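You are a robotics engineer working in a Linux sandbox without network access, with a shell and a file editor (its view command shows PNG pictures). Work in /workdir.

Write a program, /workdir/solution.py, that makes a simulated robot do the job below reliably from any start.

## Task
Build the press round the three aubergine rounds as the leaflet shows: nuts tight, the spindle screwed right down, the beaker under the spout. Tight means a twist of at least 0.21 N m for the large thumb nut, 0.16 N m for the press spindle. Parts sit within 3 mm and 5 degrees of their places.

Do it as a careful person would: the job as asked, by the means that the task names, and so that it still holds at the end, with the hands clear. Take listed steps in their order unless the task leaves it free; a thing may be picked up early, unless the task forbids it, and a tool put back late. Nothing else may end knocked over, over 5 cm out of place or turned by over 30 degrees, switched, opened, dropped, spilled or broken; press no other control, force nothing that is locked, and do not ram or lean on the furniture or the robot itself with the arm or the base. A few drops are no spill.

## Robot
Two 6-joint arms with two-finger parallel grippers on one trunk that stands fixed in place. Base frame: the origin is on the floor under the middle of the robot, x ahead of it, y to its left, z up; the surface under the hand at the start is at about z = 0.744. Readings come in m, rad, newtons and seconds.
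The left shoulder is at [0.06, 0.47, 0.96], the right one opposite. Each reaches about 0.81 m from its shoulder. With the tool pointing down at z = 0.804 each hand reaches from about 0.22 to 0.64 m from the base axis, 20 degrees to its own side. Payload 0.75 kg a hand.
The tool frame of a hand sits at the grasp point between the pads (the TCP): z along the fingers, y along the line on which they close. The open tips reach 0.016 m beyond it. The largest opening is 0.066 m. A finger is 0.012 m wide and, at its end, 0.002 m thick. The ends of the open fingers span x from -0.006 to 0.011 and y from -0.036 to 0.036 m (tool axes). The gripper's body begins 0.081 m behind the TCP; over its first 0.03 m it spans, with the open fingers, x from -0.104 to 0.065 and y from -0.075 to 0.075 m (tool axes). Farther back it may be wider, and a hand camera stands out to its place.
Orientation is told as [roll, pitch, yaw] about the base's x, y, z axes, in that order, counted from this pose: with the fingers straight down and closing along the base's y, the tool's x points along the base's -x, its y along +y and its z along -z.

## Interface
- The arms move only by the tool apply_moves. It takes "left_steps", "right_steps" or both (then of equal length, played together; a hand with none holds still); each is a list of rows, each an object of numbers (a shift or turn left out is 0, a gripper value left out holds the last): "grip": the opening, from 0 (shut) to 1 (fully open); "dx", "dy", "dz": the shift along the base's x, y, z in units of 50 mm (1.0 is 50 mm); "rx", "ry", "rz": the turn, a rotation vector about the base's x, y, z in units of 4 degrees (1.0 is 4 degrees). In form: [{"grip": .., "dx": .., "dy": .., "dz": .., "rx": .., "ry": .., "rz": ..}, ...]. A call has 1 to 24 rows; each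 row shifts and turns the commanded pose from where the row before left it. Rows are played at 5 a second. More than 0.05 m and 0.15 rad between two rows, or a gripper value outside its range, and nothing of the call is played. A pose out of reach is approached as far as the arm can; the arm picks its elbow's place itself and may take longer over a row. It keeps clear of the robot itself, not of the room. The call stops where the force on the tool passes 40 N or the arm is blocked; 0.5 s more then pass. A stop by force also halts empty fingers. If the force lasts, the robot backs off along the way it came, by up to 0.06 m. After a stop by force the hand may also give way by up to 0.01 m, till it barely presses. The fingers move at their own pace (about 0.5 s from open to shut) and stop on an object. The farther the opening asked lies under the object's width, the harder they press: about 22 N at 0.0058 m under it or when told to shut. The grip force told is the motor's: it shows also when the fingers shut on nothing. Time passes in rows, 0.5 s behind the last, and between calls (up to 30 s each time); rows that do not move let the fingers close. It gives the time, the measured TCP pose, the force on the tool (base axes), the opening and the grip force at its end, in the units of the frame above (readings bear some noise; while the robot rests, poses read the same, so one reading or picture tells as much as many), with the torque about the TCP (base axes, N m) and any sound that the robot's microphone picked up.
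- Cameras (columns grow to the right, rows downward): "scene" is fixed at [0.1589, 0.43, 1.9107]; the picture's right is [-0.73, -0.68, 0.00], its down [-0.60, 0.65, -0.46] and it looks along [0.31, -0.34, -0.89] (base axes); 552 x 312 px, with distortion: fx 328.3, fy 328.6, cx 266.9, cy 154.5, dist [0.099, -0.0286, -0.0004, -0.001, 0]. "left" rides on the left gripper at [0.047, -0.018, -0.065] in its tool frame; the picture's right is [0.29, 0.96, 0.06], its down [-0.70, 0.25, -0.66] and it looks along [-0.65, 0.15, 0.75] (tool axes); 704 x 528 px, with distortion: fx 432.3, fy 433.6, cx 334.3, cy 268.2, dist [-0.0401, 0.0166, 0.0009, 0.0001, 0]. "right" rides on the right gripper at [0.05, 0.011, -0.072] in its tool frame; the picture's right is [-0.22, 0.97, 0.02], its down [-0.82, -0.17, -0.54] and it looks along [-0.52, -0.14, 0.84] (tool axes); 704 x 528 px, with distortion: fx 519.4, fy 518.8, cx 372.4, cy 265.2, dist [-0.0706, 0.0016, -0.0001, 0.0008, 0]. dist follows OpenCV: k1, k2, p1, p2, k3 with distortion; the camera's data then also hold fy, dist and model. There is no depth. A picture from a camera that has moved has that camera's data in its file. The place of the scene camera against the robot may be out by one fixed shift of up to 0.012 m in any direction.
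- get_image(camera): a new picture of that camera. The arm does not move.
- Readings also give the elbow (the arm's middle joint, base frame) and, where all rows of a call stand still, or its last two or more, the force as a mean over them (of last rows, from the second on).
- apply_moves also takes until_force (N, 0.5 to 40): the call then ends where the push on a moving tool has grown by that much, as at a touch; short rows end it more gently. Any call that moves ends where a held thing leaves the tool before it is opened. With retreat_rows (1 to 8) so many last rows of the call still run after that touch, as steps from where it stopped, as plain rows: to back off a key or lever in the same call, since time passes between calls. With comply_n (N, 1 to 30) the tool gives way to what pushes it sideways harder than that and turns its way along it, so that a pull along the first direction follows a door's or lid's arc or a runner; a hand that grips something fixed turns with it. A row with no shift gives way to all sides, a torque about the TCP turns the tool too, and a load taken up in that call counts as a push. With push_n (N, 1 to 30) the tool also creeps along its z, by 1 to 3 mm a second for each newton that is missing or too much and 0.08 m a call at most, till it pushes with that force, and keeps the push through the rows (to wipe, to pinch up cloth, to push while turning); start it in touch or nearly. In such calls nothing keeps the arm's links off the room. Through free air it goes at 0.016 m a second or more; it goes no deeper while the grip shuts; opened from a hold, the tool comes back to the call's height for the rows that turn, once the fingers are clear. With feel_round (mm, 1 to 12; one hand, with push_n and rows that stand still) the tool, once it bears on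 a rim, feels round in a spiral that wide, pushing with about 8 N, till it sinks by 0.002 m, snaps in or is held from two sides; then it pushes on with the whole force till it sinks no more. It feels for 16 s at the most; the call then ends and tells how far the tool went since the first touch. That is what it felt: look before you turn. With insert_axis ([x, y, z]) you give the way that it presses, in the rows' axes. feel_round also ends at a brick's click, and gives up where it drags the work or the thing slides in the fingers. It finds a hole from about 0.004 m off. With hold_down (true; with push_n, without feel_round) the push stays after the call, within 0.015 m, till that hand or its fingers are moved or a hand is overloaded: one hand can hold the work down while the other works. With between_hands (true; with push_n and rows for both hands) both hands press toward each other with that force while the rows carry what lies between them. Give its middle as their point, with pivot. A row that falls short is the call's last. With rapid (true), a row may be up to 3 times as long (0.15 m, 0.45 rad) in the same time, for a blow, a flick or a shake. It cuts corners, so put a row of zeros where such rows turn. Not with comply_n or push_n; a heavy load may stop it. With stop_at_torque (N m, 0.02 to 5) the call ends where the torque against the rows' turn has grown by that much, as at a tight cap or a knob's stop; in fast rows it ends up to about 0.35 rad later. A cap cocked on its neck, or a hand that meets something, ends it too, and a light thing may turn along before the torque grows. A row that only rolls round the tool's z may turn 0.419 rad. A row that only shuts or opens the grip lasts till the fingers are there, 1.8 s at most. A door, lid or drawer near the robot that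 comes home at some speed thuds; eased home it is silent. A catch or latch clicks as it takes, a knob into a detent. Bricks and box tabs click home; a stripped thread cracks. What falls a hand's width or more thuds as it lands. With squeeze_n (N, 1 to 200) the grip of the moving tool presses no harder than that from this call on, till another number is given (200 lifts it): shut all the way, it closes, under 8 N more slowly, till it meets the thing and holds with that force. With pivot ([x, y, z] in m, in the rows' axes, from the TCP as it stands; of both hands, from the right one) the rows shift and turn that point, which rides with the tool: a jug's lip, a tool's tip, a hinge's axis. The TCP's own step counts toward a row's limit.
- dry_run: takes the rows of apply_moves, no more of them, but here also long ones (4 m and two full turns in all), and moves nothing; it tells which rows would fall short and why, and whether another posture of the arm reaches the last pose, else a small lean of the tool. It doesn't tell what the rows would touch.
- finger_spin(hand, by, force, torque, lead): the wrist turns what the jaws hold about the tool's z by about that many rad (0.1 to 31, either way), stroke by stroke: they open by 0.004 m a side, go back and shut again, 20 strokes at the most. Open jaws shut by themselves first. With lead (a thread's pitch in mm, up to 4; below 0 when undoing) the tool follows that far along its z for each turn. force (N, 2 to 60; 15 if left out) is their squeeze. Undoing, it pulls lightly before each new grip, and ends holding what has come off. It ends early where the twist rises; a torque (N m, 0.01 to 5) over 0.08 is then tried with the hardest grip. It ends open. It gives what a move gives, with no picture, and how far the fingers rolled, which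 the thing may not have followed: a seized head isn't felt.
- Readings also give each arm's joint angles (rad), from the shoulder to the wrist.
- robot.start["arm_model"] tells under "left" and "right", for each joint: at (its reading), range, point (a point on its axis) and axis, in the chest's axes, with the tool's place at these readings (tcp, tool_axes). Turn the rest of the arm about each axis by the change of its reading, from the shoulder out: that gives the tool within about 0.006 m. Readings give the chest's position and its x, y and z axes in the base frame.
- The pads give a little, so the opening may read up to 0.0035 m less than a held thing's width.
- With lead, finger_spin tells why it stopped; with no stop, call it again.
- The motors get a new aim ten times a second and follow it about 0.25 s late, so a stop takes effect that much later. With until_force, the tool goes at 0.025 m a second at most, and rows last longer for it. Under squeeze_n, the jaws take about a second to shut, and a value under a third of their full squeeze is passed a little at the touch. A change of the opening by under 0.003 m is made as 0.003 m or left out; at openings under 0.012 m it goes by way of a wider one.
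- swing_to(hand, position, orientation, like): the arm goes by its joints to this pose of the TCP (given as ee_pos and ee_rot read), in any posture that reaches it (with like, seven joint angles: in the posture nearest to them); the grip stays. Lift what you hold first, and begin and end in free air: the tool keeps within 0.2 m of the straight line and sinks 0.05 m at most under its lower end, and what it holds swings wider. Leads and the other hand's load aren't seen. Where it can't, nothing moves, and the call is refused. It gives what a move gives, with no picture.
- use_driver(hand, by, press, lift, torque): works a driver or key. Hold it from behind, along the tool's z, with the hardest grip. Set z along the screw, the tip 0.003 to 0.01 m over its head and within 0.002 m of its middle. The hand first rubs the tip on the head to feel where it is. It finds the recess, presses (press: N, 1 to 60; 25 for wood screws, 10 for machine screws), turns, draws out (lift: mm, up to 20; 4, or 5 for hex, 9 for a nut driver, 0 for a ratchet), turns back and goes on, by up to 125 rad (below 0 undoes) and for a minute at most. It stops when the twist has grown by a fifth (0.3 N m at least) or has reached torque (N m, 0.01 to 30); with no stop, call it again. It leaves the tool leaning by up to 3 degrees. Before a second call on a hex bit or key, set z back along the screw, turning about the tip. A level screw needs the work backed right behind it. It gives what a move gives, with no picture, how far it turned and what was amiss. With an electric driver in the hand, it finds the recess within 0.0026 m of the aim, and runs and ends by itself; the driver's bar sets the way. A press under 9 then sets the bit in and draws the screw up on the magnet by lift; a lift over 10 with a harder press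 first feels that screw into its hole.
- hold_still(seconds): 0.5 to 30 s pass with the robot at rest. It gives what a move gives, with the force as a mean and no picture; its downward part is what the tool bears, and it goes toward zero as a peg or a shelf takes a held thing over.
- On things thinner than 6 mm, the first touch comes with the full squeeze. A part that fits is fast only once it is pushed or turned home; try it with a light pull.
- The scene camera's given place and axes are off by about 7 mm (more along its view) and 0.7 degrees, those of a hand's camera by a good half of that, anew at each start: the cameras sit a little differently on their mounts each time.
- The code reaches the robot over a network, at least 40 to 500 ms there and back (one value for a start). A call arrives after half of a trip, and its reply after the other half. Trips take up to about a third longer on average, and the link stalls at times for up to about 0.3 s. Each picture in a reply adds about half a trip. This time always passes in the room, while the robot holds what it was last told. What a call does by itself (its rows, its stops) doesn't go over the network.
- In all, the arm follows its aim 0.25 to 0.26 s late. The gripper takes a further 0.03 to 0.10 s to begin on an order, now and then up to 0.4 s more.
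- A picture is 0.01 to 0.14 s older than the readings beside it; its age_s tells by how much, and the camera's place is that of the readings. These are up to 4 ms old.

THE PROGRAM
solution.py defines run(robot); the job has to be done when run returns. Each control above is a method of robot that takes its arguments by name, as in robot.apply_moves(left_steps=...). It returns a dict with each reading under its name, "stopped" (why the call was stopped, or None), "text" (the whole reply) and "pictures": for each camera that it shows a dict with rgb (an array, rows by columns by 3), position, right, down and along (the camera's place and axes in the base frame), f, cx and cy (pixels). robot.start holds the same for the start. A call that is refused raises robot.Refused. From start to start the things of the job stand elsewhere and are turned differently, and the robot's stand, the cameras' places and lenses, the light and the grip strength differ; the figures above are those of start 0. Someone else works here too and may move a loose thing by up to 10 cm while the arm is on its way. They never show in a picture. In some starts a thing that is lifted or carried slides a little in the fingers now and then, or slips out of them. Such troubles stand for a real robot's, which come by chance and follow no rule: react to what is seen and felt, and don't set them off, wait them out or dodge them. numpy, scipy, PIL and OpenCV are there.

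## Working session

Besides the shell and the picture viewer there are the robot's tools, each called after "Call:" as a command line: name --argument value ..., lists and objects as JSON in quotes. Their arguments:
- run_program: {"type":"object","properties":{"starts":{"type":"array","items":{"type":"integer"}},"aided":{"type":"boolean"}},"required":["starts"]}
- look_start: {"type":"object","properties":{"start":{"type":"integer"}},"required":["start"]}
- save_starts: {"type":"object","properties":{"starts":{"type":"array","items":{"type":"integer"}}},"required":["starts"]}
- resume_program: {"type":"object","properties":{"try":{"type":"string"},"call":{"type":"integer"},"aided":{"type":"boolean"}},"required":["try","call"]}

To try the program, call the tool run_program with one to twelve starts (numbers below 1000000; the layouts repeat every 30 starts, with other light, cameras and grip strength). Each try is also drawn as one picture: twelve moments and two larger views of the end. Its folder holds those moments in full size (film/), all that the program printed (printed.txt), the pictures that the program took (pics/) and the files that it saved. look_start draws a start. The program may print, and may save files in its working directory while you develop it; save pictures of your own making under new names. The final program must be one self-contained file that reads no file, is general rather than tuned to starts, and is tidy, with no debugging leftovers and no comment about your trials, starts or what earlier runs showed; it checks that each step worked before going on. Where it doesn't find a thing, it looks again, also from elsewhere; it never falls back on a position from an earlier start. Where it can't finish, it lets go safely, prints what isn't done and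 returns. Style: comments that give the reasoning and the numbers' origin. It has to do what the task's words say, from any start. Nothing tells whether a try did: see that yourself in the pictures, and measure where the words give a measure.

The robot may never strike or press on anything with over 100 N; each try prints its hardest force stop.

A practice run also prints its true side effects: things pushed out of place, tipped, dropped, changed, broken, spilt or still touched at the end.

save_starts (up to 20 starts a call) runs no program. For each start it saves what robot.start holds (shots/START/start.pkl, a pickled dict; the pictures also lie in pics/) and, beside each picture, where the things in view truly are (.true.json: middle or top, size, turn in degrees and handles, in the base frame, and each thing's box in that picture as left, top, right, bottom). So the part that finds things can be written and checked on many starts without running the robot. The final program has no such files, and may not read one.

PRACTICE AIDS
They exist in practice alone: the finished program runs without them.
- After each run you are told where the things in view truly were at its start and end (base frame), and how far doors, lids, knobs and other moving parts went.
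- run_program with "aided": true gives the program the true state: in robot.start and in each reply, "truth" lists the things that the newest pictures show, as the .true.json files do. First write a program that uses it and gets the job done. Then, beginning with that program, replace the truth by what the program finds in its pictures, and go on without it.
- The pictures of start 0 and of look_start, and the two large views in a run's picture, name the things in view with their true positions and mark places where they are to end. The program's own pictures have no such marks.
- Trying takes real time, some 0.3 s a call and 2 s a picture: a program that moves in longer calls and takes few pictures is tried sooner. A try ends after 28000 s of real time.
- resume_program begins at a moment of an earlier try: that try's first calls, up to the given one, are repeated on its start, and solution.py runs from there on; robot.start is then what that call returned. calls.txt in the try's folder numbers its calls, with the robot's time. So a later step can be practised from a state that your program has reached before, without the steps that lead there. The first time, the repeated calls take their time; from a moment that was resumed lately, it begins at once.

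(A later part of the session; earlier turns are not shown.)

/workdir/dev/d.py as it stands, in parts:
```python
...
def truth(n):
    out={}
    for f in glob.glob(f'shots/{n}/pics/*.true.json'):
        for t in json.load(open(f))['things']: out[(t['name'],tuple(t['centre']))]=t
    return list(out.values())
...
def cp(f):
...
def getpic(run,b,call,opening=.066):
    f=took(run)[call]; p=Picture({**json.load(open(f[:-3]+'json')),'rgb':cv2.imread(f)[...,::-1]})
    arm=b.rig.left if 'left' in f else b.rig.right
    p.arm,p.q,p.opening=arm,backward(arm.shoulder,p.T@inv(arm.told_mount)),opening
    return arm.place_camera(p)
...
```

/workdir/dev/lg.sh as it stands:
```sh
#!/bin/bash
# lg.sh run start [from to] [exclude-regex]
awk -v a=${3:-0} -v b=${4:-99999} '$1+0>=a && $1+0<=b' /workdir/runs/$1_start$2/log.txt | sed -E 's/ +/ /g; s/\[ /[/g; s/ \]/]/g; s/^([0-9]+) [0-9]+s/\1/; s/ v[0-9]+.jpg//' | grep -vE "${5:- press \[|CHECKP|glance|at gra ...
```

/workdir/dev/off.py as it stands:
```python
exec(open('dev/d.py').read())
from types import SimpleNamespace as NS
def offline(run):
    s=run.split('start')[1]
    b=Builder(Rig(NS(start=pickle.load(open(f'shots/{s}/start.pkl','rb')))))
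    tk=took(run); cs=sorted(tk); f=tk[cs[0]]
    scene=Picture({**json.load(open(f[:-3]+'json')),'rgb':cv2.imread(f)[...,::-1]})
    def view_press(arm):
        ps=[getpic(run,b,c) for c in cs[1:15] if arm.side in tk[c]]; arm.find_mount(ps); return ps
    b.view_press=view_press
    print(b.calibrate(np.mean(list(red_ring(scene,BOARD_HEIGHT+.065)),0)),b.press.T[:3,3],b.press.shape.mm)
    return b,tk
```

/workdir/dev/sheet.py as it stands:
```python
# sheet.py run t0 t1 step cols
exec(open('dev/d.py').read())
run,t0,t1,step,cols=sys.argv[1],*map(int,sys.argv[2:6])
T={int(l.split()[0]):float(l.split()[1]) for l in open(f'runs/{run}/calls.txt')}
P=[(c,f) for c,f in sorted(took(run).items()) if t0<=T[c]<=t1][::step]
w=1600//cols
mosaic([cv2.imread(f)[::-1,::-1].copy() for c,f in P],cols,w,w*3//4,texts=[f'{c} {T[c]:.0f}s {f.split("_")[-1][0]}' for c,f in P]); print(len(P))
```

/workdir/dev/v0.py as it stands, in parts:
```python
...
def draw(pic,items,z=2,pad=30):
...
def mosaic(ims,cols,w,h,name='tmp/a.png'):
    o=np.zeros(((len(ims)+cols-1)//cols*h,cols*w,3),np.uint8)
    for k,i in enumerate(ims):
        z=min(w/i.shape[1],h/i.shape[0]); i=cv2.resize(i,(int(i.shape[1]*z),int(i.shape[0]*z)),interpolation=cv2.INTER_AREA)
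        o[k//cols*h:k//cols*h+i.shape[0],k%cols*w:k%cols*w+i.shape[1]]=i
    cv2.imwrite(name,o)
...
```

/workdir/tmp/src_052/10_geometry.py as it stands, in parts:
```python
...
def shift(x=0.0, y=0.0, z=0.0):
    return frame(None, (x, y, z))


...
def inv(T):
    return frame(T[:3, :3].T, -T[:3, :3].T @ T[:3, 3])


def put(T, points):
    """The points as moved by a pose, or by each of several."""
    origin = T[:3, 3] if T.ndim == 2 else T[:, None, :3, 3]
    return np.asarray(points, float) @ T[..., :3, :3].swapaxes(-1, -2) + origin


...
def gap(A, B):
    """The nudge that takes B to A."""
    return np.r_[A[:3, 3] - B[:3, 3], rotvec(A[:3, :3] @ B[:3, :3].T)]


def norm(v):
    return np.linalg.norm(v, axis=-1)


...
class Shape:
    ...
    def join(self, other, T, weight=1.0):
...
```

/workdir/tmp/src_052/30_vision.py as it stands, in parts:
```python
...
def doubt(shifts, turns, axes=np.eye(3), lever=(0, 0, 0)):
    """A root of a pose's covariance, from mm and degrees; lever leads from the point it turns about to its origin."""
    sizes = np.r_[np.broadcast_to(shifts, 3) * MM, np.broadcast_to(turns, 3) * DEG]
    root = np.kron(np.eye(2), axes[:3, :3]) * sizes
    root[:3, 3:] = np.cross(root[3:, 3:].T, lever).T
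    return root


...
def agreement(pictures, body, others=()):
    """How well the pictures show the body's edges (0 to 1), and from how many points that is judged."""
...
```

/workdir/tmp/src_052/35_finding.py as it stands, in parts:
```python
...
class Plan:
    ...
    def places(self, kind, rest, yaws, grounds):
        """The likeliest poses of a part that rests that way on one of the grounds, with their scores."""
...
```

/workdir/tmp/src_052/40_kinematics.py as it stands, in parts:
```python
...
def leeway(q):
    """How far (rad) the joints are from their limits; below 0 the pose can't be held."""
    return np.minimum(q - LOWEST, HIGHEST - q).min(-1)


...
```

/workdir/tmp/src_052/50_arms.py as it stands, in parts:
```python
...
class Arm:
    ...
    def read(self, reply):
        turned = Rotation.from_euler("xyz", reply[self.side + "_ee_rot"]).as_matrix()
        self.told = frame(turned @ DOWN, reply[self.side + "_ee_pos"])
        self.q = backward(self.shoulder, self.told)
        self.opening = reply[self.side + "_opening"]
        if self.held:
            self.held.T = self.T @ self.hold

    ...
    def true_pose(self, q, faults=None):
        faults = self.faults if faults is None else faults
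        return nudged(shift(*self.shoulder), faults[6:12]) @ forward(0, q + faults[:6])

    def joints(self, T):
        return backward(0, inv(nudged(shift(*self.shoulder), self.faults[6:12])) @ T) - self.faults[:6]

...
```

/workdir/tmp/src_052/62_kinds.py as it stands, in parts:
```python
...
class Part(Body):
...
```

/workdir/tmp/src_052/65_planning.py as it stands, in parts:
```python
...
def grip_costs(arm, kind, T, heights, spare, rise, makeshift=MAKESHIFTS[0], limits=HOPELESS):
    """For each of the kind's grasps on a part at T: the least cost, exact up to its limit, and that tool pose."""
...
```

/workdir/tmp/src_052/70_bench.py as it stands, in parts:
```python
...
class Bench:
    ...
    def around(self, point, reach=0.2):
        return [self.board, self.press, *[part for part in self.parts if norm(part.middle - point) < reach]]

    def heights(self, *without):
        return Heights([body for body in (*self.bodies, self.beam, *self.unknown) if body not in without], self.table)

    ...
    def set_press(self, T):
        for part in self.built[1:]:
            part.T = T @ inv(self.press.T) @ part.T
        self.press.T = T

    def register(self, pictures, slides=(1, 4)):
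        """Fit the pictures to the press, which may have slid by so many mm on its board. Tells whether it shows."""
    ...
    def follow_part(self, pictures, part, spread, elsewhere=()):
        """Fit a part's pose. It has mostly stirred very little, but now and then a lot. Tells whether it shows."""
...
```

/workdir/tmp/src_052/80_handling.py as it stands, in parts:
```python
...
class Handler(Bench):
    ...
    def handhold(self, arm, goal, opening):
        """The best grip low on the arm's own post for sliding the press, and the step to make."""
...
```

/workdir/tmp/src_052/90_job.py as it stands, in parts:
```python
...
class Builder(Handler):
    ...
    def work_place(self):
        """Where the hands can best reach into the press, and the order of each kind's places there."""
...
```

View /workdir/tmp/a.png

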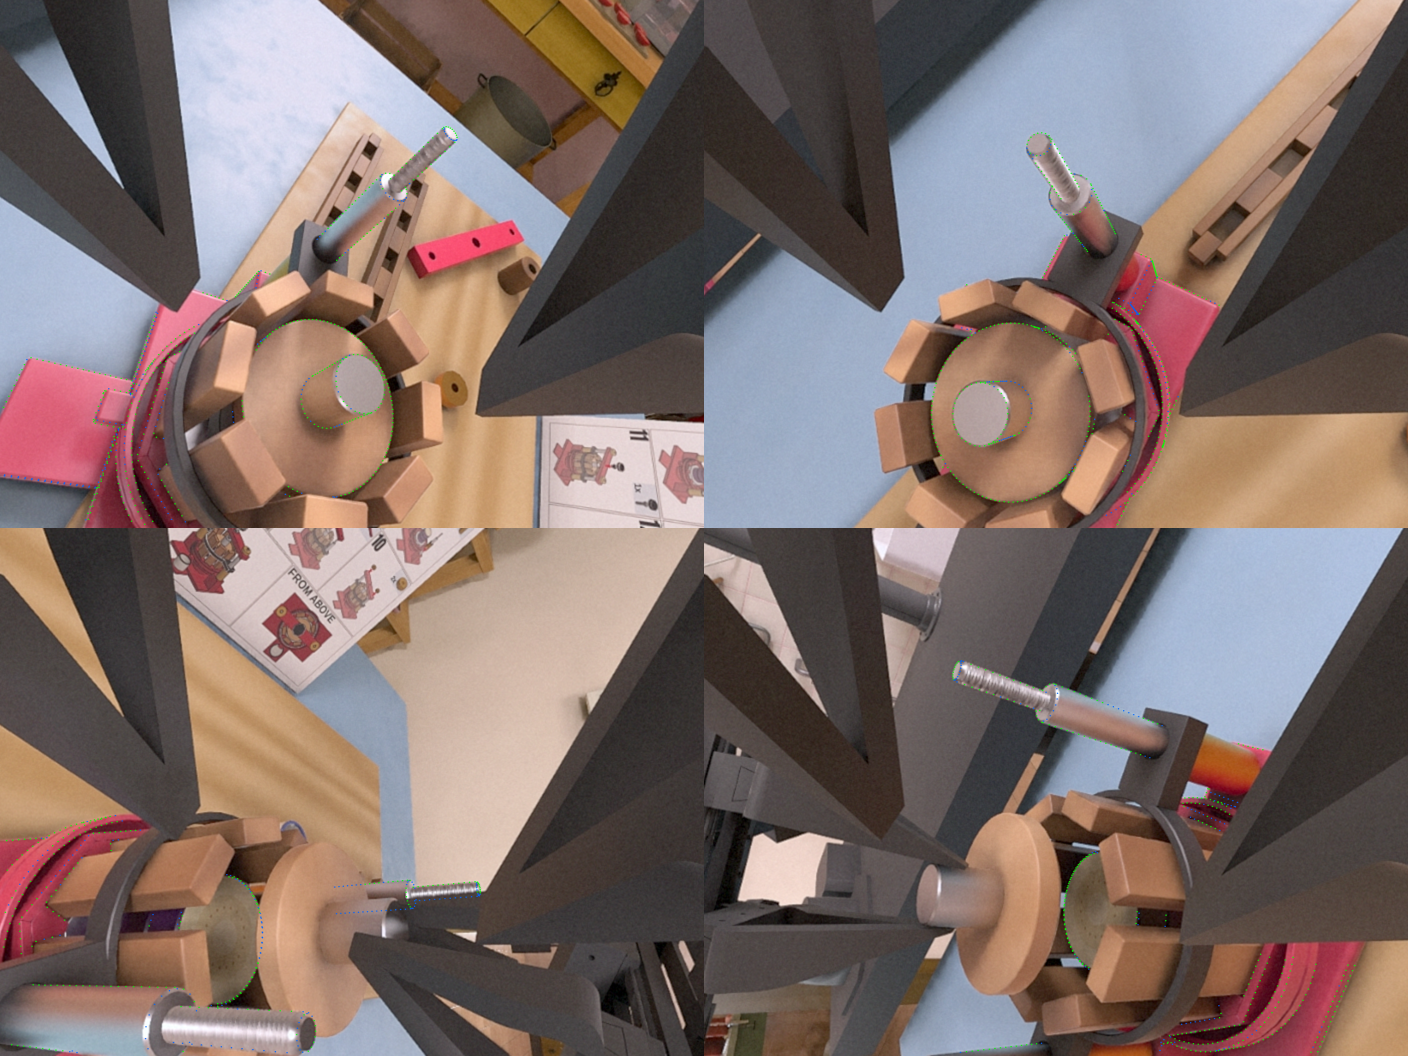

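```bash
cd /workdir; cat > /tmp/t3.py <<'E'
exec(open('dev/off.py').read())
note=lambda *a,**k:None
run='052_start208'; b,tk=offline(run); home=b.press.T
T={int(l.split()[0]):float(l.split()[1]) for l in open(f'runs/{run}/calls.txt')}
near,orders=b.work_place(); b.press.T=near
for k in b.kinds[:5]:
    for pl in k.places:
        p=Part(k,near@pl); p.place=pl; b.parts.append(p)
pics=[getpic(run,b,c) for c in (831,833)]
b.register(pics,(8,40)); plate=b.parts[-1]; P0=b.press.T
k=b.kinds[5]; p=Part(k,b.press.T@k.places[0]); p.place=k.places[0]; b.parts.append(p)
cs=[c for c in sorted(tk) if c>955]; ims=[];tx=[]
for a,c in zip(cs,cs[1:]):
    if c-a>3 or tk[a][-8:]!=tk[c][-8:]: continue
    pics=[getpic(run,b,x) for x in (a,c)]
    if T[a]<3450 and agreement(pics,plate,b.around(plate.middle))[1]<40: continue
    ok=b.register(pics,(1,4,12))
    if not ok and T[a]>3400:
        keep=b.press.T; b.set_press(home); ok=b.register(pics,(8,40))
        if not ok: b.set_press(keep)
    if not ok: print(a,'no press'); continue
    keep=plate.T
    seen=b.follow_part(pics,plate,doubt((2,2,.1),.05)); sc=agreement(pics,plate,b.around(plate.middle))
    print(a,T[a],'press',(gap(b.press.T,P0)*1000)[[0,1,5]].round(1),'plate',seen,np.round(sc,2),(put(inv(b.press.T@plate.place),plate.T[:3,3])*1000).round(1),flush=True)
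    ims+=[draw(p,[plate],others=b.around(plate.middle),pad=90) for p in pics]; tx+=[a,c]
mosaic(ims[-24:],6,266,230,texts=tx[-24:])
E
time python /tmp/t3.py
```

```text
True [0.5528 0.0416 0.7447] 0.0009829791862739471
960 2370.7 press [-0.2 -0.1  2.1] plate True [  0.54 116.18] [ 0.8 -0.7  0. ]
1001 2472.6 press [-0.3 -0.1 -4.6] plate True [ 0.59 96.27] [ 0.9 -1.   0. ]
1120 2763.7 press [-0.5  0.6 -1.4] plate True [ 0.48 88.22] [ 0.7 -0.7  0.1]
1162 2880.9 press [-0.3  0.5  1. ] plate True [ 0.46 66.34] [ 0.8 -1.4  0.1]
1328 3270.8 press [ 0.7  0.4 -9.2] plate True [  0.56 132.58] [-0.3 -0.4  0.1]
1338 3292.4 press [ 0.9  0.2 -9.7] plate True [  0.54 132.65] [-0.2 -0.4  0.2]
1350 3319.5 press [ 1.   0.  -6.6] plate True [  0.59 126.54] [-0.  -0.4  0.2]
1427 3546.5 press [ 0.7 -0.  -5.1] plate True [  0.56 151.4 ] [-0.4 -0.4  0.1]
1451 3605.9 press [  94.3  -11.1 -333.2] plate True [ 0.51 82.68] [ 2.7 -3.1  0.2]
1458 3629.6 press [  94.   -10.9 -333.1] plate False [0.15 0.  ] [ 2.7 -3.1  0.2]
1460 3634.6 press [  94.3  -11.2 -331. ] plate False [0.15 0.  ] [ 2.7 -3.1  0.2]
1473 3670.7 press [  94.5  -11.9 -334.9] plate True [ 0.63 47.12] [ 3.6 -3.1  0.2]
1501 3726.1 press [  94.8  -12.3 -332.3] plate True [ 0.45 28.96] [-12.9 -12.5  -0.5]
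real	0m30.375s
user	0m42.437s
sys	0m0.636s
```

View /workdir/tmp/a.png

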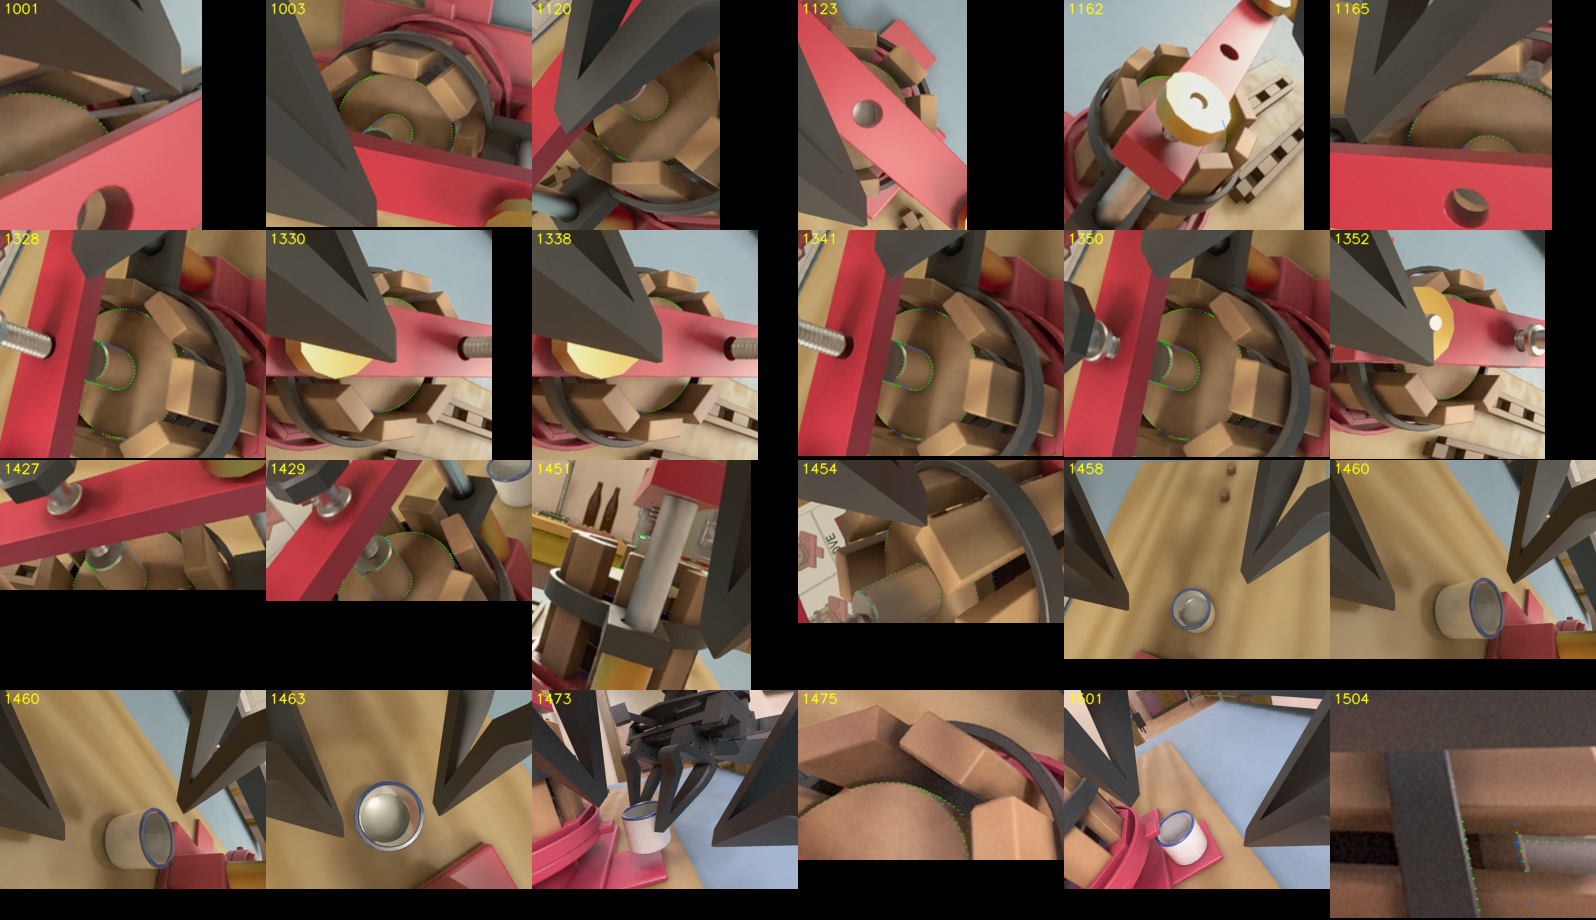

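```bash
cd /workdir; sed -n 1429,1451p runs/052_start208/calls.txt | tr '\n' ';'; cat > dev/sb.py <<'E'
import glob,re,sys,numpy as np
for d in sorted(glob.glob(sys.argv[1])):
    try: L=open(d+'/log.txt').read().split('\n')
    except: continue
    a=[int(l.split()[0]) for l in L if 'NEXT slide the press back' in l]; z=[int(l.split()[0]) for l in L if 'NEXT fit beaker' in l]
    if not z or not a: continue
    a,z=a[0],z[0]; T={}
    for l in open(d+'/truth.txt'):
        n,x=l.split(' ',1); n=int(n)
        if a<=n<=z and ('plate' in x or 'hoop' in x or 'crossbar' in x): x=eval(x); T[n,x['name'].split()[-1]]=x
    off=lambda n:(np.subtract(T[n,'plate']['centre'],T[n,'crossbar']['centre'])[:2]*1000).round().astype(int).tolist()
    sl=[int(l.split()[0]) for l in L if ' slid ' in l and a<int(l.split()[0])<z]
    print(d[5:8]+d[14:],off(a),off(z),'yaw',T[z,'hoop']['yaw']-T[a,'hoop']['yaw'],'n',len(sl),'tilt',''.join(str(T[n,'crossbar']['tilt'])+('|' if n in sl else '') for n in range(sl[0]-3,sl[2]+4)),'dz',[int(round((T[n,'crossbar']['centre'][2]-T[a,'crossbar']['centre'][2])*1000)) for n in range(sl[0]-1,sl[2]+3)])
E
python dev/sb.py 'runs/04[0-6]_start*'
```

```text
1429 3550.6 s get_image;1430 3558.7 s apply_moves;1431 3559.8 s apply_moves;1432 3561.0 s apply_moves;1433 3566.8 s apply_moves;1434 3567.8 s apply_moves;1435 3569.9 s apply_moves;1436 3571.3 s apply_moves;1437 3577.0 s apply_moves;1438 3579.5 s apply_moves;1439 3581.6 s apply_moves;1440 3582.8 s apply_moves;1441 3584.0 s apply_moves;1442 3588.9 s apply_moves;1443 3590.0 s apply_moves;1444 3591.0 s apply_moves;1445 3593.2 s apply_moves;1446 3594.4 s apply_moves;1447 3596.3 s apply_moves;1448 3601.6 s apply_moves;1449 3602.9 s apply_moves;1450 3605.5 s apply_moves;1451 3605.9 s get_image;04064 [2, 1] [1, 1]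 yaw 0.0 n 3 tilt 0000|0|0|000 dz [0, 0, 0, 0, 0, 0]
04070 [0, -1] [0, -1] yaw -17.0 n 3 tilt 0000|0|0|000 dz [0, 0, 0, 0, 0, 0]
04071 [1, 1] [0, 1] yaw -18.0 n 3 tilt 0000|0|0|000 dz [0, 0, 0, 0, 0, 0]
04074 [1, 1] [1, 1] yaw -13.0 n 3 tilt 0000|0|0|000 dz [0, 0, 0, 0, 0, 0]
04076 [1, 1] [1, 2] yaw -21.0 n 6 tilt 0000|0|0|000 dz [0, 0, 0, 0, 0, 0]
04083 [1, 0] [1, 0] yaw -9.0 n 3 tilt 0000|0|0|000 dz [0, 0, 0, 0, 0, 0]
041105 [0, -1] [-1, 0] yaw -21.0 n 3 tilt 0000|0|0|000 dz [0, 0, 0, 0, 0, 0]
041116 [-1, 0] [0, 1] yaw -19.0 n 3 tilt 0000|0|0|000 dz [0, 0, 0, 0, 0, 0]
04192 [0, 0] [1, 0] yaw -19.0 n 3 tilt 0000|0|0|000 dz [0, 0, 0, 0, 0, 0]
04193 [0, 0] [0, 0] yaw -19.0 n 3 tilt 0000|0|0|000 dz [0, 0, 0, 0, 0, 0]
04197 [1, 1] [1, 0] yaw -18.0 n 3 tilt 0000|0|0|000 dz [0, 0, 0, 0, 0, 0]
04198 [1, 0] [1, 0] yaw -18.0 n 3 tilt 0000|0|0|000 dz [0, 0, 0, 0, 0, 0]
042107 [-1, 1] [-1, 1] yaw -15.0 n 6 tilt 0000|0|0|000 dz [0, 0, 0, 0, 0, 0]
042109 [0, -1] [1, -1] yaw -20.0 n 3 tilt 0000|0|0|000 dz [0, 0, 0, 0, 0, 0]
042110 [1, 1] [1, 1] yaw -17.0 n 3 tilt 0000|0|0|000 dz [0, 0, 0, 0, 0, 0]
042111 [0, 0] [0, 1] yaw -8.0 n 3 tilt 0000|0|0|000 dz [0, 0, 0, 0, 0, 0]
042112 [2, -1] [1, -1] yaw -18.0 n 3 tilt 0000|0|0|000 dz [0, 0, 0, 0, 0, 0]
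042115 [-1, 0] [-1, 2] yaw -17.0 n 3 tilt 0000|0|0|000 dz [0, 0, 0, 0, 0, 0]
042121 [0, 0] [0, 0] yaw -18.0 n 3 tilt 0000|0|0|000 dz [0, 0, 0, 0, 0, 0]
043125 [-1, 0] [-1, 1] yaw -19.0 n 3 tilt 0000|0|0|000 dz [0, 0, 0, 0, 0, 0]
043126 [1, 0] [0, -1] yaw -18.0 n 3 tilt 0000|0|0|000 dz [0, 0, 0, 0, 0, 0]
043129 [-2, 0] [-1, 1] yaw -15.0 n 3 tilt 0000|0|0|000 dz [0, 0, 0, 0, 0, 0]
043144 [0, 2] [0, 2] yaw -21.0 n 3 tilt 0000|0|0|000 dz [0, 0, 0, 0, 0, 0]
043145 [2, 1] [1, 2] yaw -18.0 n 3 tilt 0000|0|0|000 dz [0, 0, 0, 0, 0, 0]
043148 [-1, 0] [-1, 1] yaw -18.0 n 3 tilt 0000|0|0|000 dz [0, 0, 0, 0, 0, 0]
043149 [0, 1] [0, 0] yaw -17.0 n 3 tilt 0000|0|0|000 dz [0, 0, 0, 0, 0, 0]
046163 [1, 1] [1, 0] yaw -14.0 n 3 tilt 0000|0|0|000 dz [0, 0, 0, 0, 0, 0]
046164 [0, 1] [0, 0] yaw -12.0 n 3 tilt 0000|0|0|000 dz [0, 0, 0, 0, 0, 0]
046165 [0, 1] [0, 1] yaw -20.0 n 3 tilt 0000|0|0|000 dz [0, 0, 0, 0, 0, 0]
046166 [0, 2] [1, 2] yaw -21.0 n 3 tilt 0000|0|0|000 dz [0, 0, 0, 0, 0, 0]
046168 [0, 0] [1, -1] yaw -21.0 n 3 tilt 0000|0|0|000 dz [0, 0, 0, 0, 0, 0]
046169 [0, 1] [1, 1] yaw -20.0 n 3 tilt 0000|0|0|000 dz [0, 0, 0, 0, 0, 0]
046206 [0, 0] [-1, 0] yaw -18.0 n 3 tilt 0000|0|0|000 dz [0, 0, 0, 0, 0, 0]
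```

```bash
cd /workdir; W=230 ./dev/lg.sh 046 163 1318 1342; cat > dev/sb2.py <<'E'
import glob,re,sys,numpy as np
for d in sorted(glob.glob(sys.argv[1])):
    try: L=open(d+'/log.txt').read().split('\n')
    except: continue
    a=[int(l.split()[0]) for l in L if 'NEXT slide the press back' in l]; z=[int(l.split()[0]) for l in L if 'NEXT fit beaker' in l]
    if not z or not a: continue
    a,z=a[0],z[0]; T={}
    for l in open(d+'/truth.txt'):
        n,x=l.split(' ',1); n=int(n)
        if a<=n<=z and 'crossbar' in x: T[n]=eval(x)
    C={int(l.split()[0]):float(l.split()[1]) for l in open(d+'/calls.txt')}
    S=[l for l in L if ' slid ' in l and a<int(l.split()[0])<z][:3]; sl=[int(l.split()[0]) for l in S]
    mv=lambda n:'%d,%d'%tuple((np.subtract(T[n]['centre'],T[n-1]['centre'])[:2]*1000).round())
    F=[eval(l[l.index('[(['):]) for l in S]
    print(d[5:8]+d[14:],*[mv(n)+('|' if n in sl else '') for n in range(sl[0]-3,sl[2]+5)],'F',[[round(np.linalg.norm(f[0])) for f in x] for x in F],'open',[f[1] for f in F[-1]],'dt %.1f'%(C[sl[2]+1]-C[sl[2]]),sum('SOUND' in l and a<int(l.split()[0])<z for l in L))
E
python dev/sb2.py 'runs/04[2-6]_start*'; grep -h SOUND runs/04[0-6]_start*/log.txt | cut -d' ' -f3- | cut -c1-80 | sort | uniq -c | sort -rn | head -5
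```

```text
1326 followed spindle 0.483 [-0.56 0.2 0.09 -6.37 -3.44 -3.1]
1326 checked 1.055 0.415 [-0.46 0.38 0.68] 
1326 NEXT slide the press back 
1330 handhold left [-0.16 -0.89 -0.42] 0.116 [-1.04 1.25 0.51 0.42 -0.06 1.13] 
1333 handhold right [-0.16 0.89 -0.42] 0.362 [-1.04 -0.13 -0.01 -1.73 4.81 4.8] 
1336 slid [105.5 -11.07 -0. 66.44 -17.43 -0.] [115.05 -9.75 0.03 70.04 -18.74 0.03] [([-33.3, 17.1, 11.4], 0.023), ([-25.7, -7.7, 7.9], 0.0227)] 
1337 STOP stopped in row 1 (left hand): the force on the tool passed its limit at 40 N (the readings are from after the stop); the commanded pose is now the measured one 
1337 slid [108.15 -11.56 -0. 67.6 -17.74 0.] [115.05 -9.75 0.03 70.04 -18.74 0.03] [([17.1, -7.5, -1.7], 0.023), ([9.8, 2.4, 0.0], 0.0227)] 
1338 slid [107.53 -11.29 0. 67.68 -18.27 0.] [108.15 -11.56 -0. 67.6 -17.74 0.] [([23.1, -7.6, -13.2], 0.023), ([19.9, 5.7, -11.6], 0.0227)] 
042107 0,0 0,0 1,1 88,-27| 4,1| 0,-1| 0,0 0,0 0,0 0,0 F [[38, 19], [37, 35], [20, 20]] open [0.0216, 0.0218] dt 1.0 0
042109 0,0 0,0 -1,-1 84,-11| 2,0| 0,0| 0,0 0,0 0,0 0,0 F [[34, 25], [34, 32], [20, 25]] open [0.0202, 0.0216] dt 1.4 0
042110 0,0 0,1 -1,-1 86,-5| 5,-1| 0,0| 0,0 0,0 0,0 0,0 F [[31, 29], [31, 28], [20, 27]] open [0.0227, 0.023] dt 1.2 0
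042111 0,0 0,0 0,0 79,-5| 8,-1| 0,0| 0,0 0,0 0,0 0,0 F [[37, 30], [37, 28], [28, 27]] open [0.0211, 0.0219] dt 1.0 0
042112 0,0 -1,1 -1,0 87,-8| 2,0| 0,0| 0,0 0,0 0,0 0,0 F [[31, 27], [33, 35], [18, 28]] open [0.0221, 0.0221] dt 1.4 0
042115 0,0 0,0 0,0 82,-23| 5,-2| 0,0| 0,0 0,0 0,0 0,0 F [[36, 29], [36, 27], [28, 22]] open [0.0225, 0.0225] dt 1.2 0
042121 0,0 0,0 0,0 84,-15| 7,0| 0,0| 0,0 0,0 0,0 0,0 F [[36, 27], [36, 27], [24, 25]] open [0.0214, 0.0223] dt 1.0 0
043125 0,0 0,0 0,0 88,-7| 6,-2| 0,0| 0,0 0,0 0,0 0,0 F [[32, 24], [33, 29], [20, 22]] open [0.0226, 0.0226] dt 1.0 0
043126 0,0 0,0 0,0 83,-21| 3,-2| 1,0| 0,0 0,0 0,0 0,0 F [[32, 26], [33, 8], [20, 21]] open [0.0216, 0.0216] dt 1.1 0
043129 0,0 0,0 -1,0 87,-21| 4,0| 0,0| 0,0 0,0 0,0 0,0 F [[37, 23], [37, 29], [23, 19]] open [0.0215, 0.0215] dt 1.0 0
043144 0,0 0,0 0,0 86,-20| 2,-1| 0,0| 0,0 0,0 0,0 0,0 F [[35, 32], [34, 30], [21, 25]] open [0.0223, 0.0223] dt 1.1 0
043145 0,0 0,0 0,0 84,-21| 4,-2| 1,0| 0,0 0,0 0,0 0,0 F [[37, 31], [37, 28], [29, 23]] open [0.0224, 0.0224] dt 1.4 0
043148 0,0 0,0 0,0 87,-14| 4,-1| 0,0| 0,0 0,0 0,0 0,0 F [[31, 28], [34, 29], [21, 24]] open [0.0218, 0.0231] dt 2.2 0
043149 0,0 0,0 0,0 88,-13| 5,-1| 0,0| 0,0 0,0 0,0 0,0 F [[31, 26], [34, 25], [18, 28]] open [0.0226, 0.0215] dt 1.0 0
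046163 0,0 0,0 0,0 85,-14| 2,-1| 0,0| 0,0 0,0 0,0 0,0 F [[39, 28], [19, 10], [28, 24]] open [0.023, 0.0227] dt 1.3 0
046164 0,0 1,0 0,0 81,-10| 6,-2| 0,-1| 0,0 0,0 0,0 0,0 F [[31, 32], [30, 34], [22, 31]] open [0.0245, 0.0228] dt 1.0 0
046165 0,0 0,0 0,0 83,-18| 5,-2| 0,0| 0,0 0,0 0,0 0,0 F [[34, 26], [34, 27], [24, 24]] open [0.0216, 0.0221] dt 1.1 0
046166 0,0 0,0 0,0 86,-15| 8,-3| 0,0| 0,0 0,0 0,0 0,0 F [[31, 31], [27, 30], [18, 30]] open [0.0232, 0.024] dt 1.1 0
046168 0,0 -1,1 0,0 82,-17| 3,0| 0,0| 0,0 0,0 0,0 0,0 F [[36, 26], [29, 34], [25, 29]] open [0.022, 0.022] dt 1.0 0
046169 0,0 0,0 0,0 80,-11| 6,-1| 0,0| 0,0 0,0 0,0 0,0 F [[35, 27], [33, 24], [25, 25]] open [0.0204, 0.0218] dt 1.1 0
046206 0,0 0,0 0,0 83,-20| 5,-1| 0,0| 0,0 0,0 0,0 0,0 F [[35, 24], [34, 29], [23, 25]] open [0.0216, 0.022] dt 1.3 0
      3 SOUND heard: thud 
```

```bash
cd /workdir; python dev/sheet.py 052_start210 3180 3620 1 8
```

```text
22
```

View /workdir/tmp/a.png

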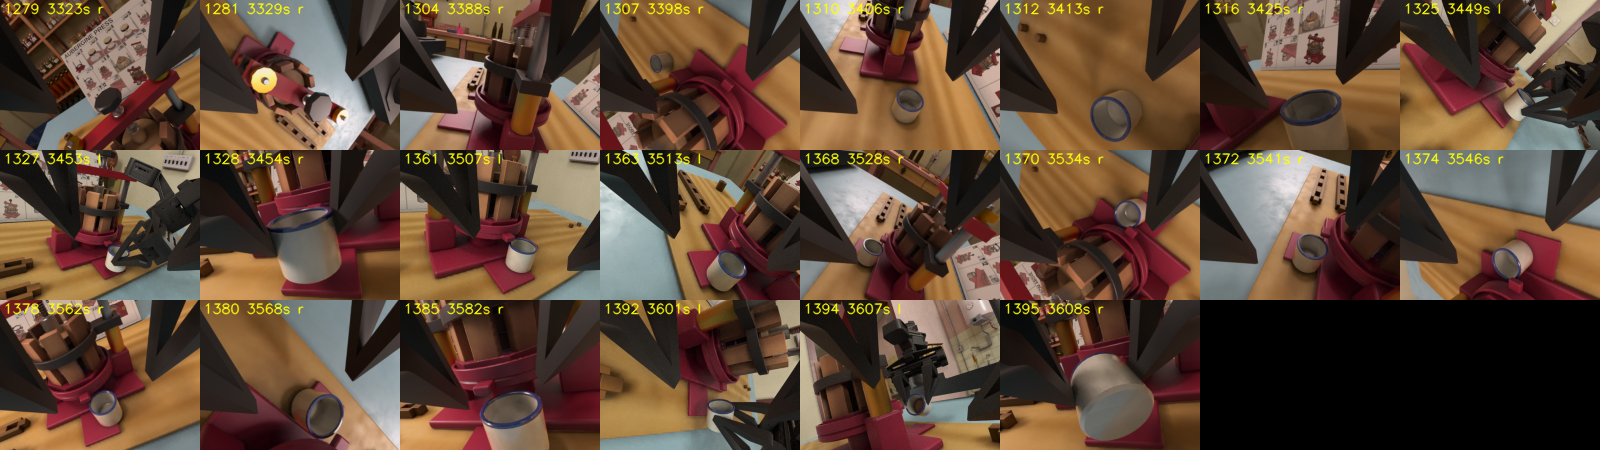

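```bash
cd /workdir; cat > /tmp/t4.py <<'E'
exec(open('dev/off.py').read())
note=lambda *a,**k:None
run='052_start210'; b,tk=offline(run)
for k in b.kinds:
    for pl in k.places:
        p=Part(k,b.press.T@pl); p.place=pl; b.parts.append(p)
bk=b.parts[-1]
pics=[getpic(run,b,c) for c in (1361,1363)]
print(b.register(pics,(8,40)),b.follow_part(pics,bk,doubt((3,3,1),.5)),put(inv(b.press.T@bk.place),bk.T[:3,3])*1000)
ims=[draw(p,[bk],others=b.around(bk.middle),pad=0) for p in pics[:1]]
for c in (1328,1385,1395):
    p=getpic(run,b,c); print(c,p.q,inv(b.press.T)[:3]@p.arm.true_pose(p.q)[:,1:]); ims.append(draw(p,[b.press],pad=0))
mosaic(ims,2,600,450)
bk.place=None
for arm in b.rig.arms: print(arm.side,grip_costs(arm,bk.kind,b.press.T@bk.kind.places[0],b.heights(bk),2.5,.02)[0].min())
E
python /tmp/t4.py; awk '$1>=1328 && $1<=1360{printf "%.1f ", $2-p; p=$2}' runs/052_start210/calls.txt; for d in runs/04[2-6]_start*; do awk '/NEXT fit beaker/{f=1} f&&/ plan /{printf "%s %s ",$5,$6} f&&/ placed /{printf "P"} f&&/checked/{printf " %s ",$4} END{printf "; "}' $d/log.txt 2>/dev/null; done
```

```text
True [0.5566 0.0443 0.7574] 0.0009398357214300799
True True [  6.1875 -21.2196  -0.2252]
1328 [ 0.9918  0.8415  1.2471 -0.5172  0.5045  0.6865] [[-0.4987  0.5194 -0.1056]
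 [ 0.8668  0.2972  0.0001]
 [-0.0017 -0.8012  0.0529]]
1385 [ 0.9245  0.8232  1.2343 -0.4143  0.5113  0.5266] [[-0.5073  0.5142 -0.0793]
 [ 0.8618  0.2987 -0.0221]
 [-0.0042 -0.8039  0.0653]]
1395 [ 0.9934  0.8295  1.2658 -0.5329  0.4858  0.7006] [[-0.5033  0.5253 -0.107 ]
 [ 0.8641  0.3072  0.0004]
 [ 0.0013 -0.7935  0.0558]]
left 99.04922379087155
right 99.19276233562925
3453.8 2.2 1.4 1.5 1.4 1.5 1.8 1.4 1.4 1.4 1.4 1.4 1.4 1.4 1.4 1.3 1.4 1.4 1.3 1.4 1.5 1.3 1.4 1.4 1.5 1.4 1.4 1.4 1.4 2.0 5.9 2.4 2.2 right 0.745 P 0.922 ; right 0.882 PPP 0.576 ; right 1.224 P 0.857 ; right 0.700 P 0.351 ; right 3.651 P 2.066 ; ; right 0.739 PP 1.380 ; right 0.717 P 1.582 ; right 0.849 PPPP 1.145 ; right 0.764 PPP 0.321 ; right 0.771 P 0.548 ; right 1.407 P 0.730 ; right 0.740 PP 1.081 ; ; right 0.788 right 0.796 P 0.876 ; right 2.905 P 2.143 ; ; right 0.665 PP 1.466 ; right 2.976 P 1.445 ; right 0.972 PP 2.453  1.755 ; right 3.698 PP 1.588 ; ; right 3.894 P 2.315  2.646 left 0.641 left 17.340 left 1.147 PP 0.898 ; right 0.912 P 1.954 ; right 0.729 P 0.650 ; 
```

View /workdir/tmp/a.png

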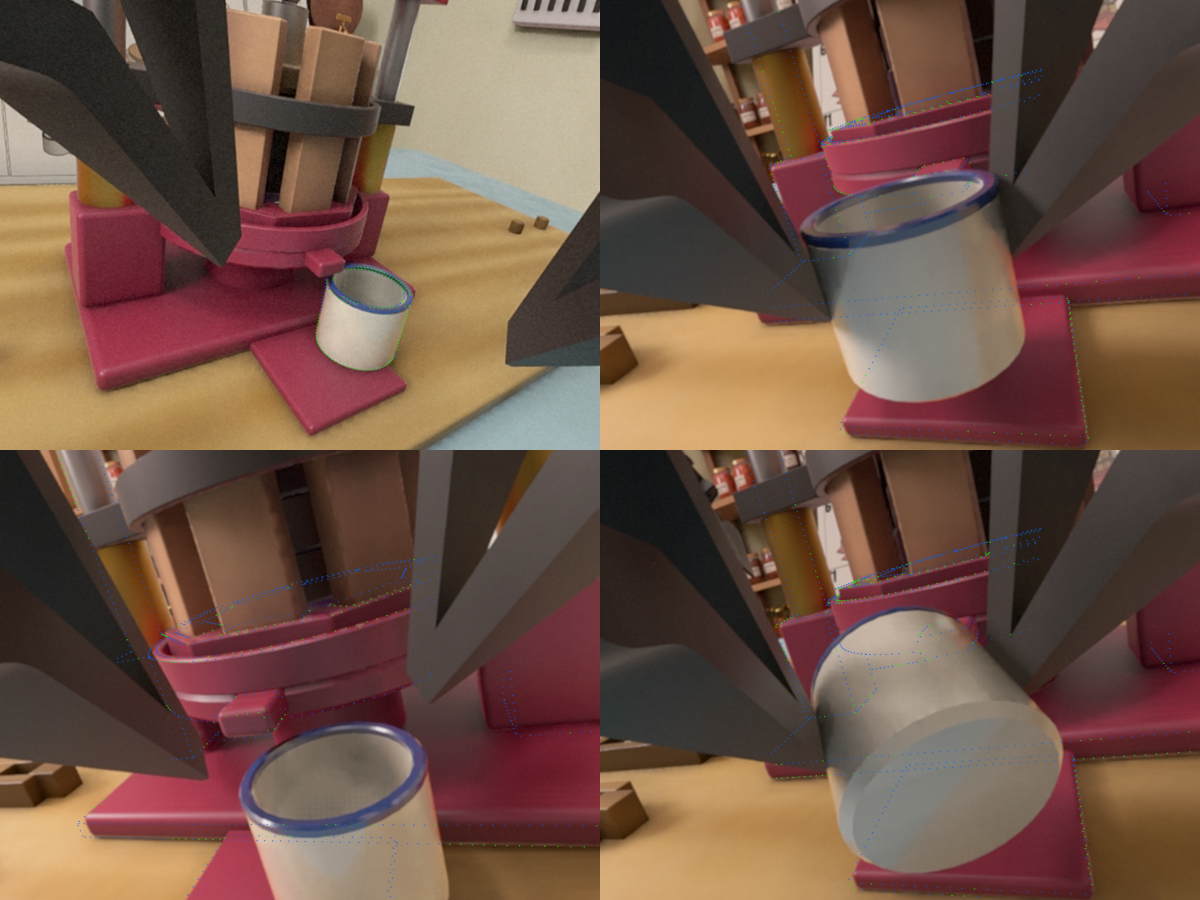

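```bash
cd /workdir; grep -n -A4 "^def beaker_shape" src/20*; cat > /tmp/t5.py <<'E'
exec(open('dev/off.py').read())
note=lambda *a,**k:None
def show(name,b,home):
    out=[]
    for arm in b.rig.arms:
        T,step=b.handhold(arm,home,44); L=inv(b.press.T)@T
        q0,q1=arm.joints(T),arm.joints(shift(*step)@T)
        out.append(f"h{L[2,3]/b.press.shape.mm:.0f} z{L[:3,2].round(2)} elbow {q0[2]:.2f}>{q1[2]:.2f} wr {q0[4]:.2f}>{q1[4]:.2f} lw {min(leeway(q0),leeway(q1)):.2f}")
    print(name,*out,'board',(put(inv(b.board.T),b.press.T[:3,3])/b.press.shape.mm).round()[:2])
run='052_start208'; b,tk=offline(run); home=b.press.T
near,orders=b.work_place(); b.press.T=near
for k in b.kinds[:-1]:
    for pl in k.places:
        p=Part(k,near@pl); p.place=pl; b.parts.append(p)
b.register([getpic(run,b,c) for c in (1427,1429)],(8,))
show('208',b,home)
for r in ('046_start163','046_start164','046_start165','046_start168','046_start169','043_start144','042_start115','043_start126'):
    b=cp(r+'/02'); show(r[-3:],b,b.steps[0][2])
E
python /tmp/t5.py
```

```text
82:def beaker_shape(scale):
83-    shape = Shape(scale, 2).cylinder(22.2, 0, 37.4, bevel=1, foot=0)
84-    return shape.circle(21.6, 2.4, face=-1, wall=1).circle(18.8, 37.4)
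85-
86-
True [0.5528 0.0416 0.7447] 0.0009829791862739471
208 h90 z[-0.46 -0.78 -0.42] elbow 1.74>1.09 wr 1.08>1.21 lw 0.19 h90 z[ 0.32  0.85 -0.42] elbow 1.35>0.99 wr 0.92>1.02 lw 0.14 board [-93.  21.]
163 h82 z[-0.44 -0.79 -0.42] elbow 1.65>0.98 wr 1.01>1.14 lw 0.12 h90 z[ 0.15  0.89 -0.42] elbow 1.46>1.09 wr 1.12>1.24 lw 0.19 board [-92.  21.]
164 h90 z[-0.32 -0.85 -0.42] elbow 1.71>1.10 wr 1.29>1.41 lw 0.21 h82 z[ 0.31  0.81 -0.5 ] elbow 1.24>0.84 wr 0.59>0.73 lw 0.10 board [-91.  16.]
165 h90 z[-0.41 -0.81 -0.42] elbow 1.82>1.19 wr 1.14>1.25 lw 0.22 h82 z[ 0.26  0.87 -0.42] elbow 1.36>1.10 wr 0.83>0.92 lw 0.13 board [-95.  20.]
168 h82 z[-0.57 -0.7  -0.42] elbow 1.71>1.02 wr 1.32>1.49 lw 0.16 h82 z[ 0.42  0.76 -0.5 ] elbow 1.15>0.91 wr 0.54>0.66 lw 0.13 board [-93.  20.]
169 h82 z[-0.46 -0.74 -0.5 ] elbow 1.74>1.12 wr 1.06>1.21 lw 0.21 h90 z[ 0.34  0.84 -0.42] elbow 1.29>0.97 wr 0.80>0.90 lw 0.12 board [-94.  20.]
144 h90 z[-0.41 -0.81 -0.42] elbow 1.75>1.05 wr 1.16>1.28 lw 0.17 h82 z[ 0.26  0.87 -0.42] elbow 1.26>0.97 wr 0.79>0.90 lw 0.12 board [-97.  21.]
115 h82 z[-0.25 -0.87 -0.42] elbow 1.73>1.07 wr 0.93>1.01 lw 0.09 h82 z[ 0.25  0.87 -0.42] elbow 1.39>1.08 wr 0.89>1.00 lw 0.20 board [-92.  25.]
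126 h90 z[-0.37 -0.78 -0.5 ] elbow 1.68>1.01 wr 1.03>1.18 lw 0.18 h82 z[ 0.23  0.83 -0.5 ] elbow 1.37>1.08 wr 0.84>0.96 lw 0.20 board [-93.  22.]
```

```bash
cd /workdir && ls src && grep -n "def slide_press" -A90 src/80* | head -220
```

```text
10_geometry.py
20_shapes.py
30_vision.py
35_finding.py
40_kinematics.py
50_arms.py
60_room.py
62_kinds.py
65_planning.py
70_bench.py
80_handling.py
90_job.py
303:    def slide_press(self, goal):
304-        """Slide the press on its board with a hand on each post, or on the sleeve round it."""
305-        opening = 44 if len(self.built) > 4 else 36
306-        posts = np.multiply([(0, POST_Y, 0), (0, -POST_Y, 0)], self.press.shape.mm)
307-        for near_enough in (8, 8, 12, 18, 25):
308-            if norm(put(goal, posts) - put(self.press.T, posts)).max() < near_enough * MM:
309-                return
310-            holds = {arm: self.handhold(arm, goal, opening) for arm in self.rig.arms}
311-            self.park(self.rig.right)
312-            for arm, (pose, _) in holds.items():
313-                arm.grip(opening * MM)
314-                self.move(arm, pose @ BEFORE_POST)
315-                self.hover(arm, pose @ BEFORE_POST, 3 * MM)
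316-                self.go(arm, pose, touching=True)
317-                note("handhold", arm.side, pose[:3, 2], leeway(arm.joints(pose)), gap(arm.T, pose) * 1000)
318-            for arm in holds:
319-                arm.grip(0)
320-            starts, steps = np.array([arm.T for arm in holds]), np.array([step for _, step in holds.values()])
321-            done = 0 * steps
322-            # The soft arms trail their load: ask for that much more, and then take the strain off.
323-            for more, pace in ((1, 0.006), (2, 1), (0, 1)):
324-                aims = starts.copy()
325-                aims[:, :3, 3] += done + more * (steps - done)
326-                count = int(norm(steps).max() / pace) + 2
327-                paths = {arm: list(arm.joints(np.linspace(frame(T[:3, :3], arm.T[:3, 3]), T, count)[1:]))
328-                         for arm, T in zip(holds, aims)}
329-                through = self.rig.play(paths, touching=True)
330-                done = (np.array([arm.T for arm in holds]) - starts)[:, :3, 3] * [1, 1, 0]
331-                note("slid", done.ravel() * 1000, steps.ravel() * 1000, [(self.rig.reply[arm.side + "_contact_force"], arm.opening) for arm in holds])
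332-                if not through or norm(steps - done).max() > 0.025:
333-                    steps = done
334-            before, after = put(self.press.T, posts), put(self.press.T, posts) + done
335-            turned = heading(after[0] - after[1]) - heading(before[0] - before[1])
336-            self.set_press(nudged(self.press.T, np.r_[done.mean(0), turned * UP]))
337-            for arm in holds:
338-                arm.grip((opening + 6) * MM)
339-            self.rig.play({arm: arm.line(arm.T @ BEFORE_POST, 0.015) for arm in holds})
340-            self.park(arm.other)
341-            # The board may have slid along.
342-            pictures = self.find_press(arm, (8, 40))
343-            match(pictures, self.board, doubt((5, 1.5, 0.05), (0.01, 0.01, 0.15)), self.bodies[1:], 3000)
344-        raise Mishap("the press does not slide")
```

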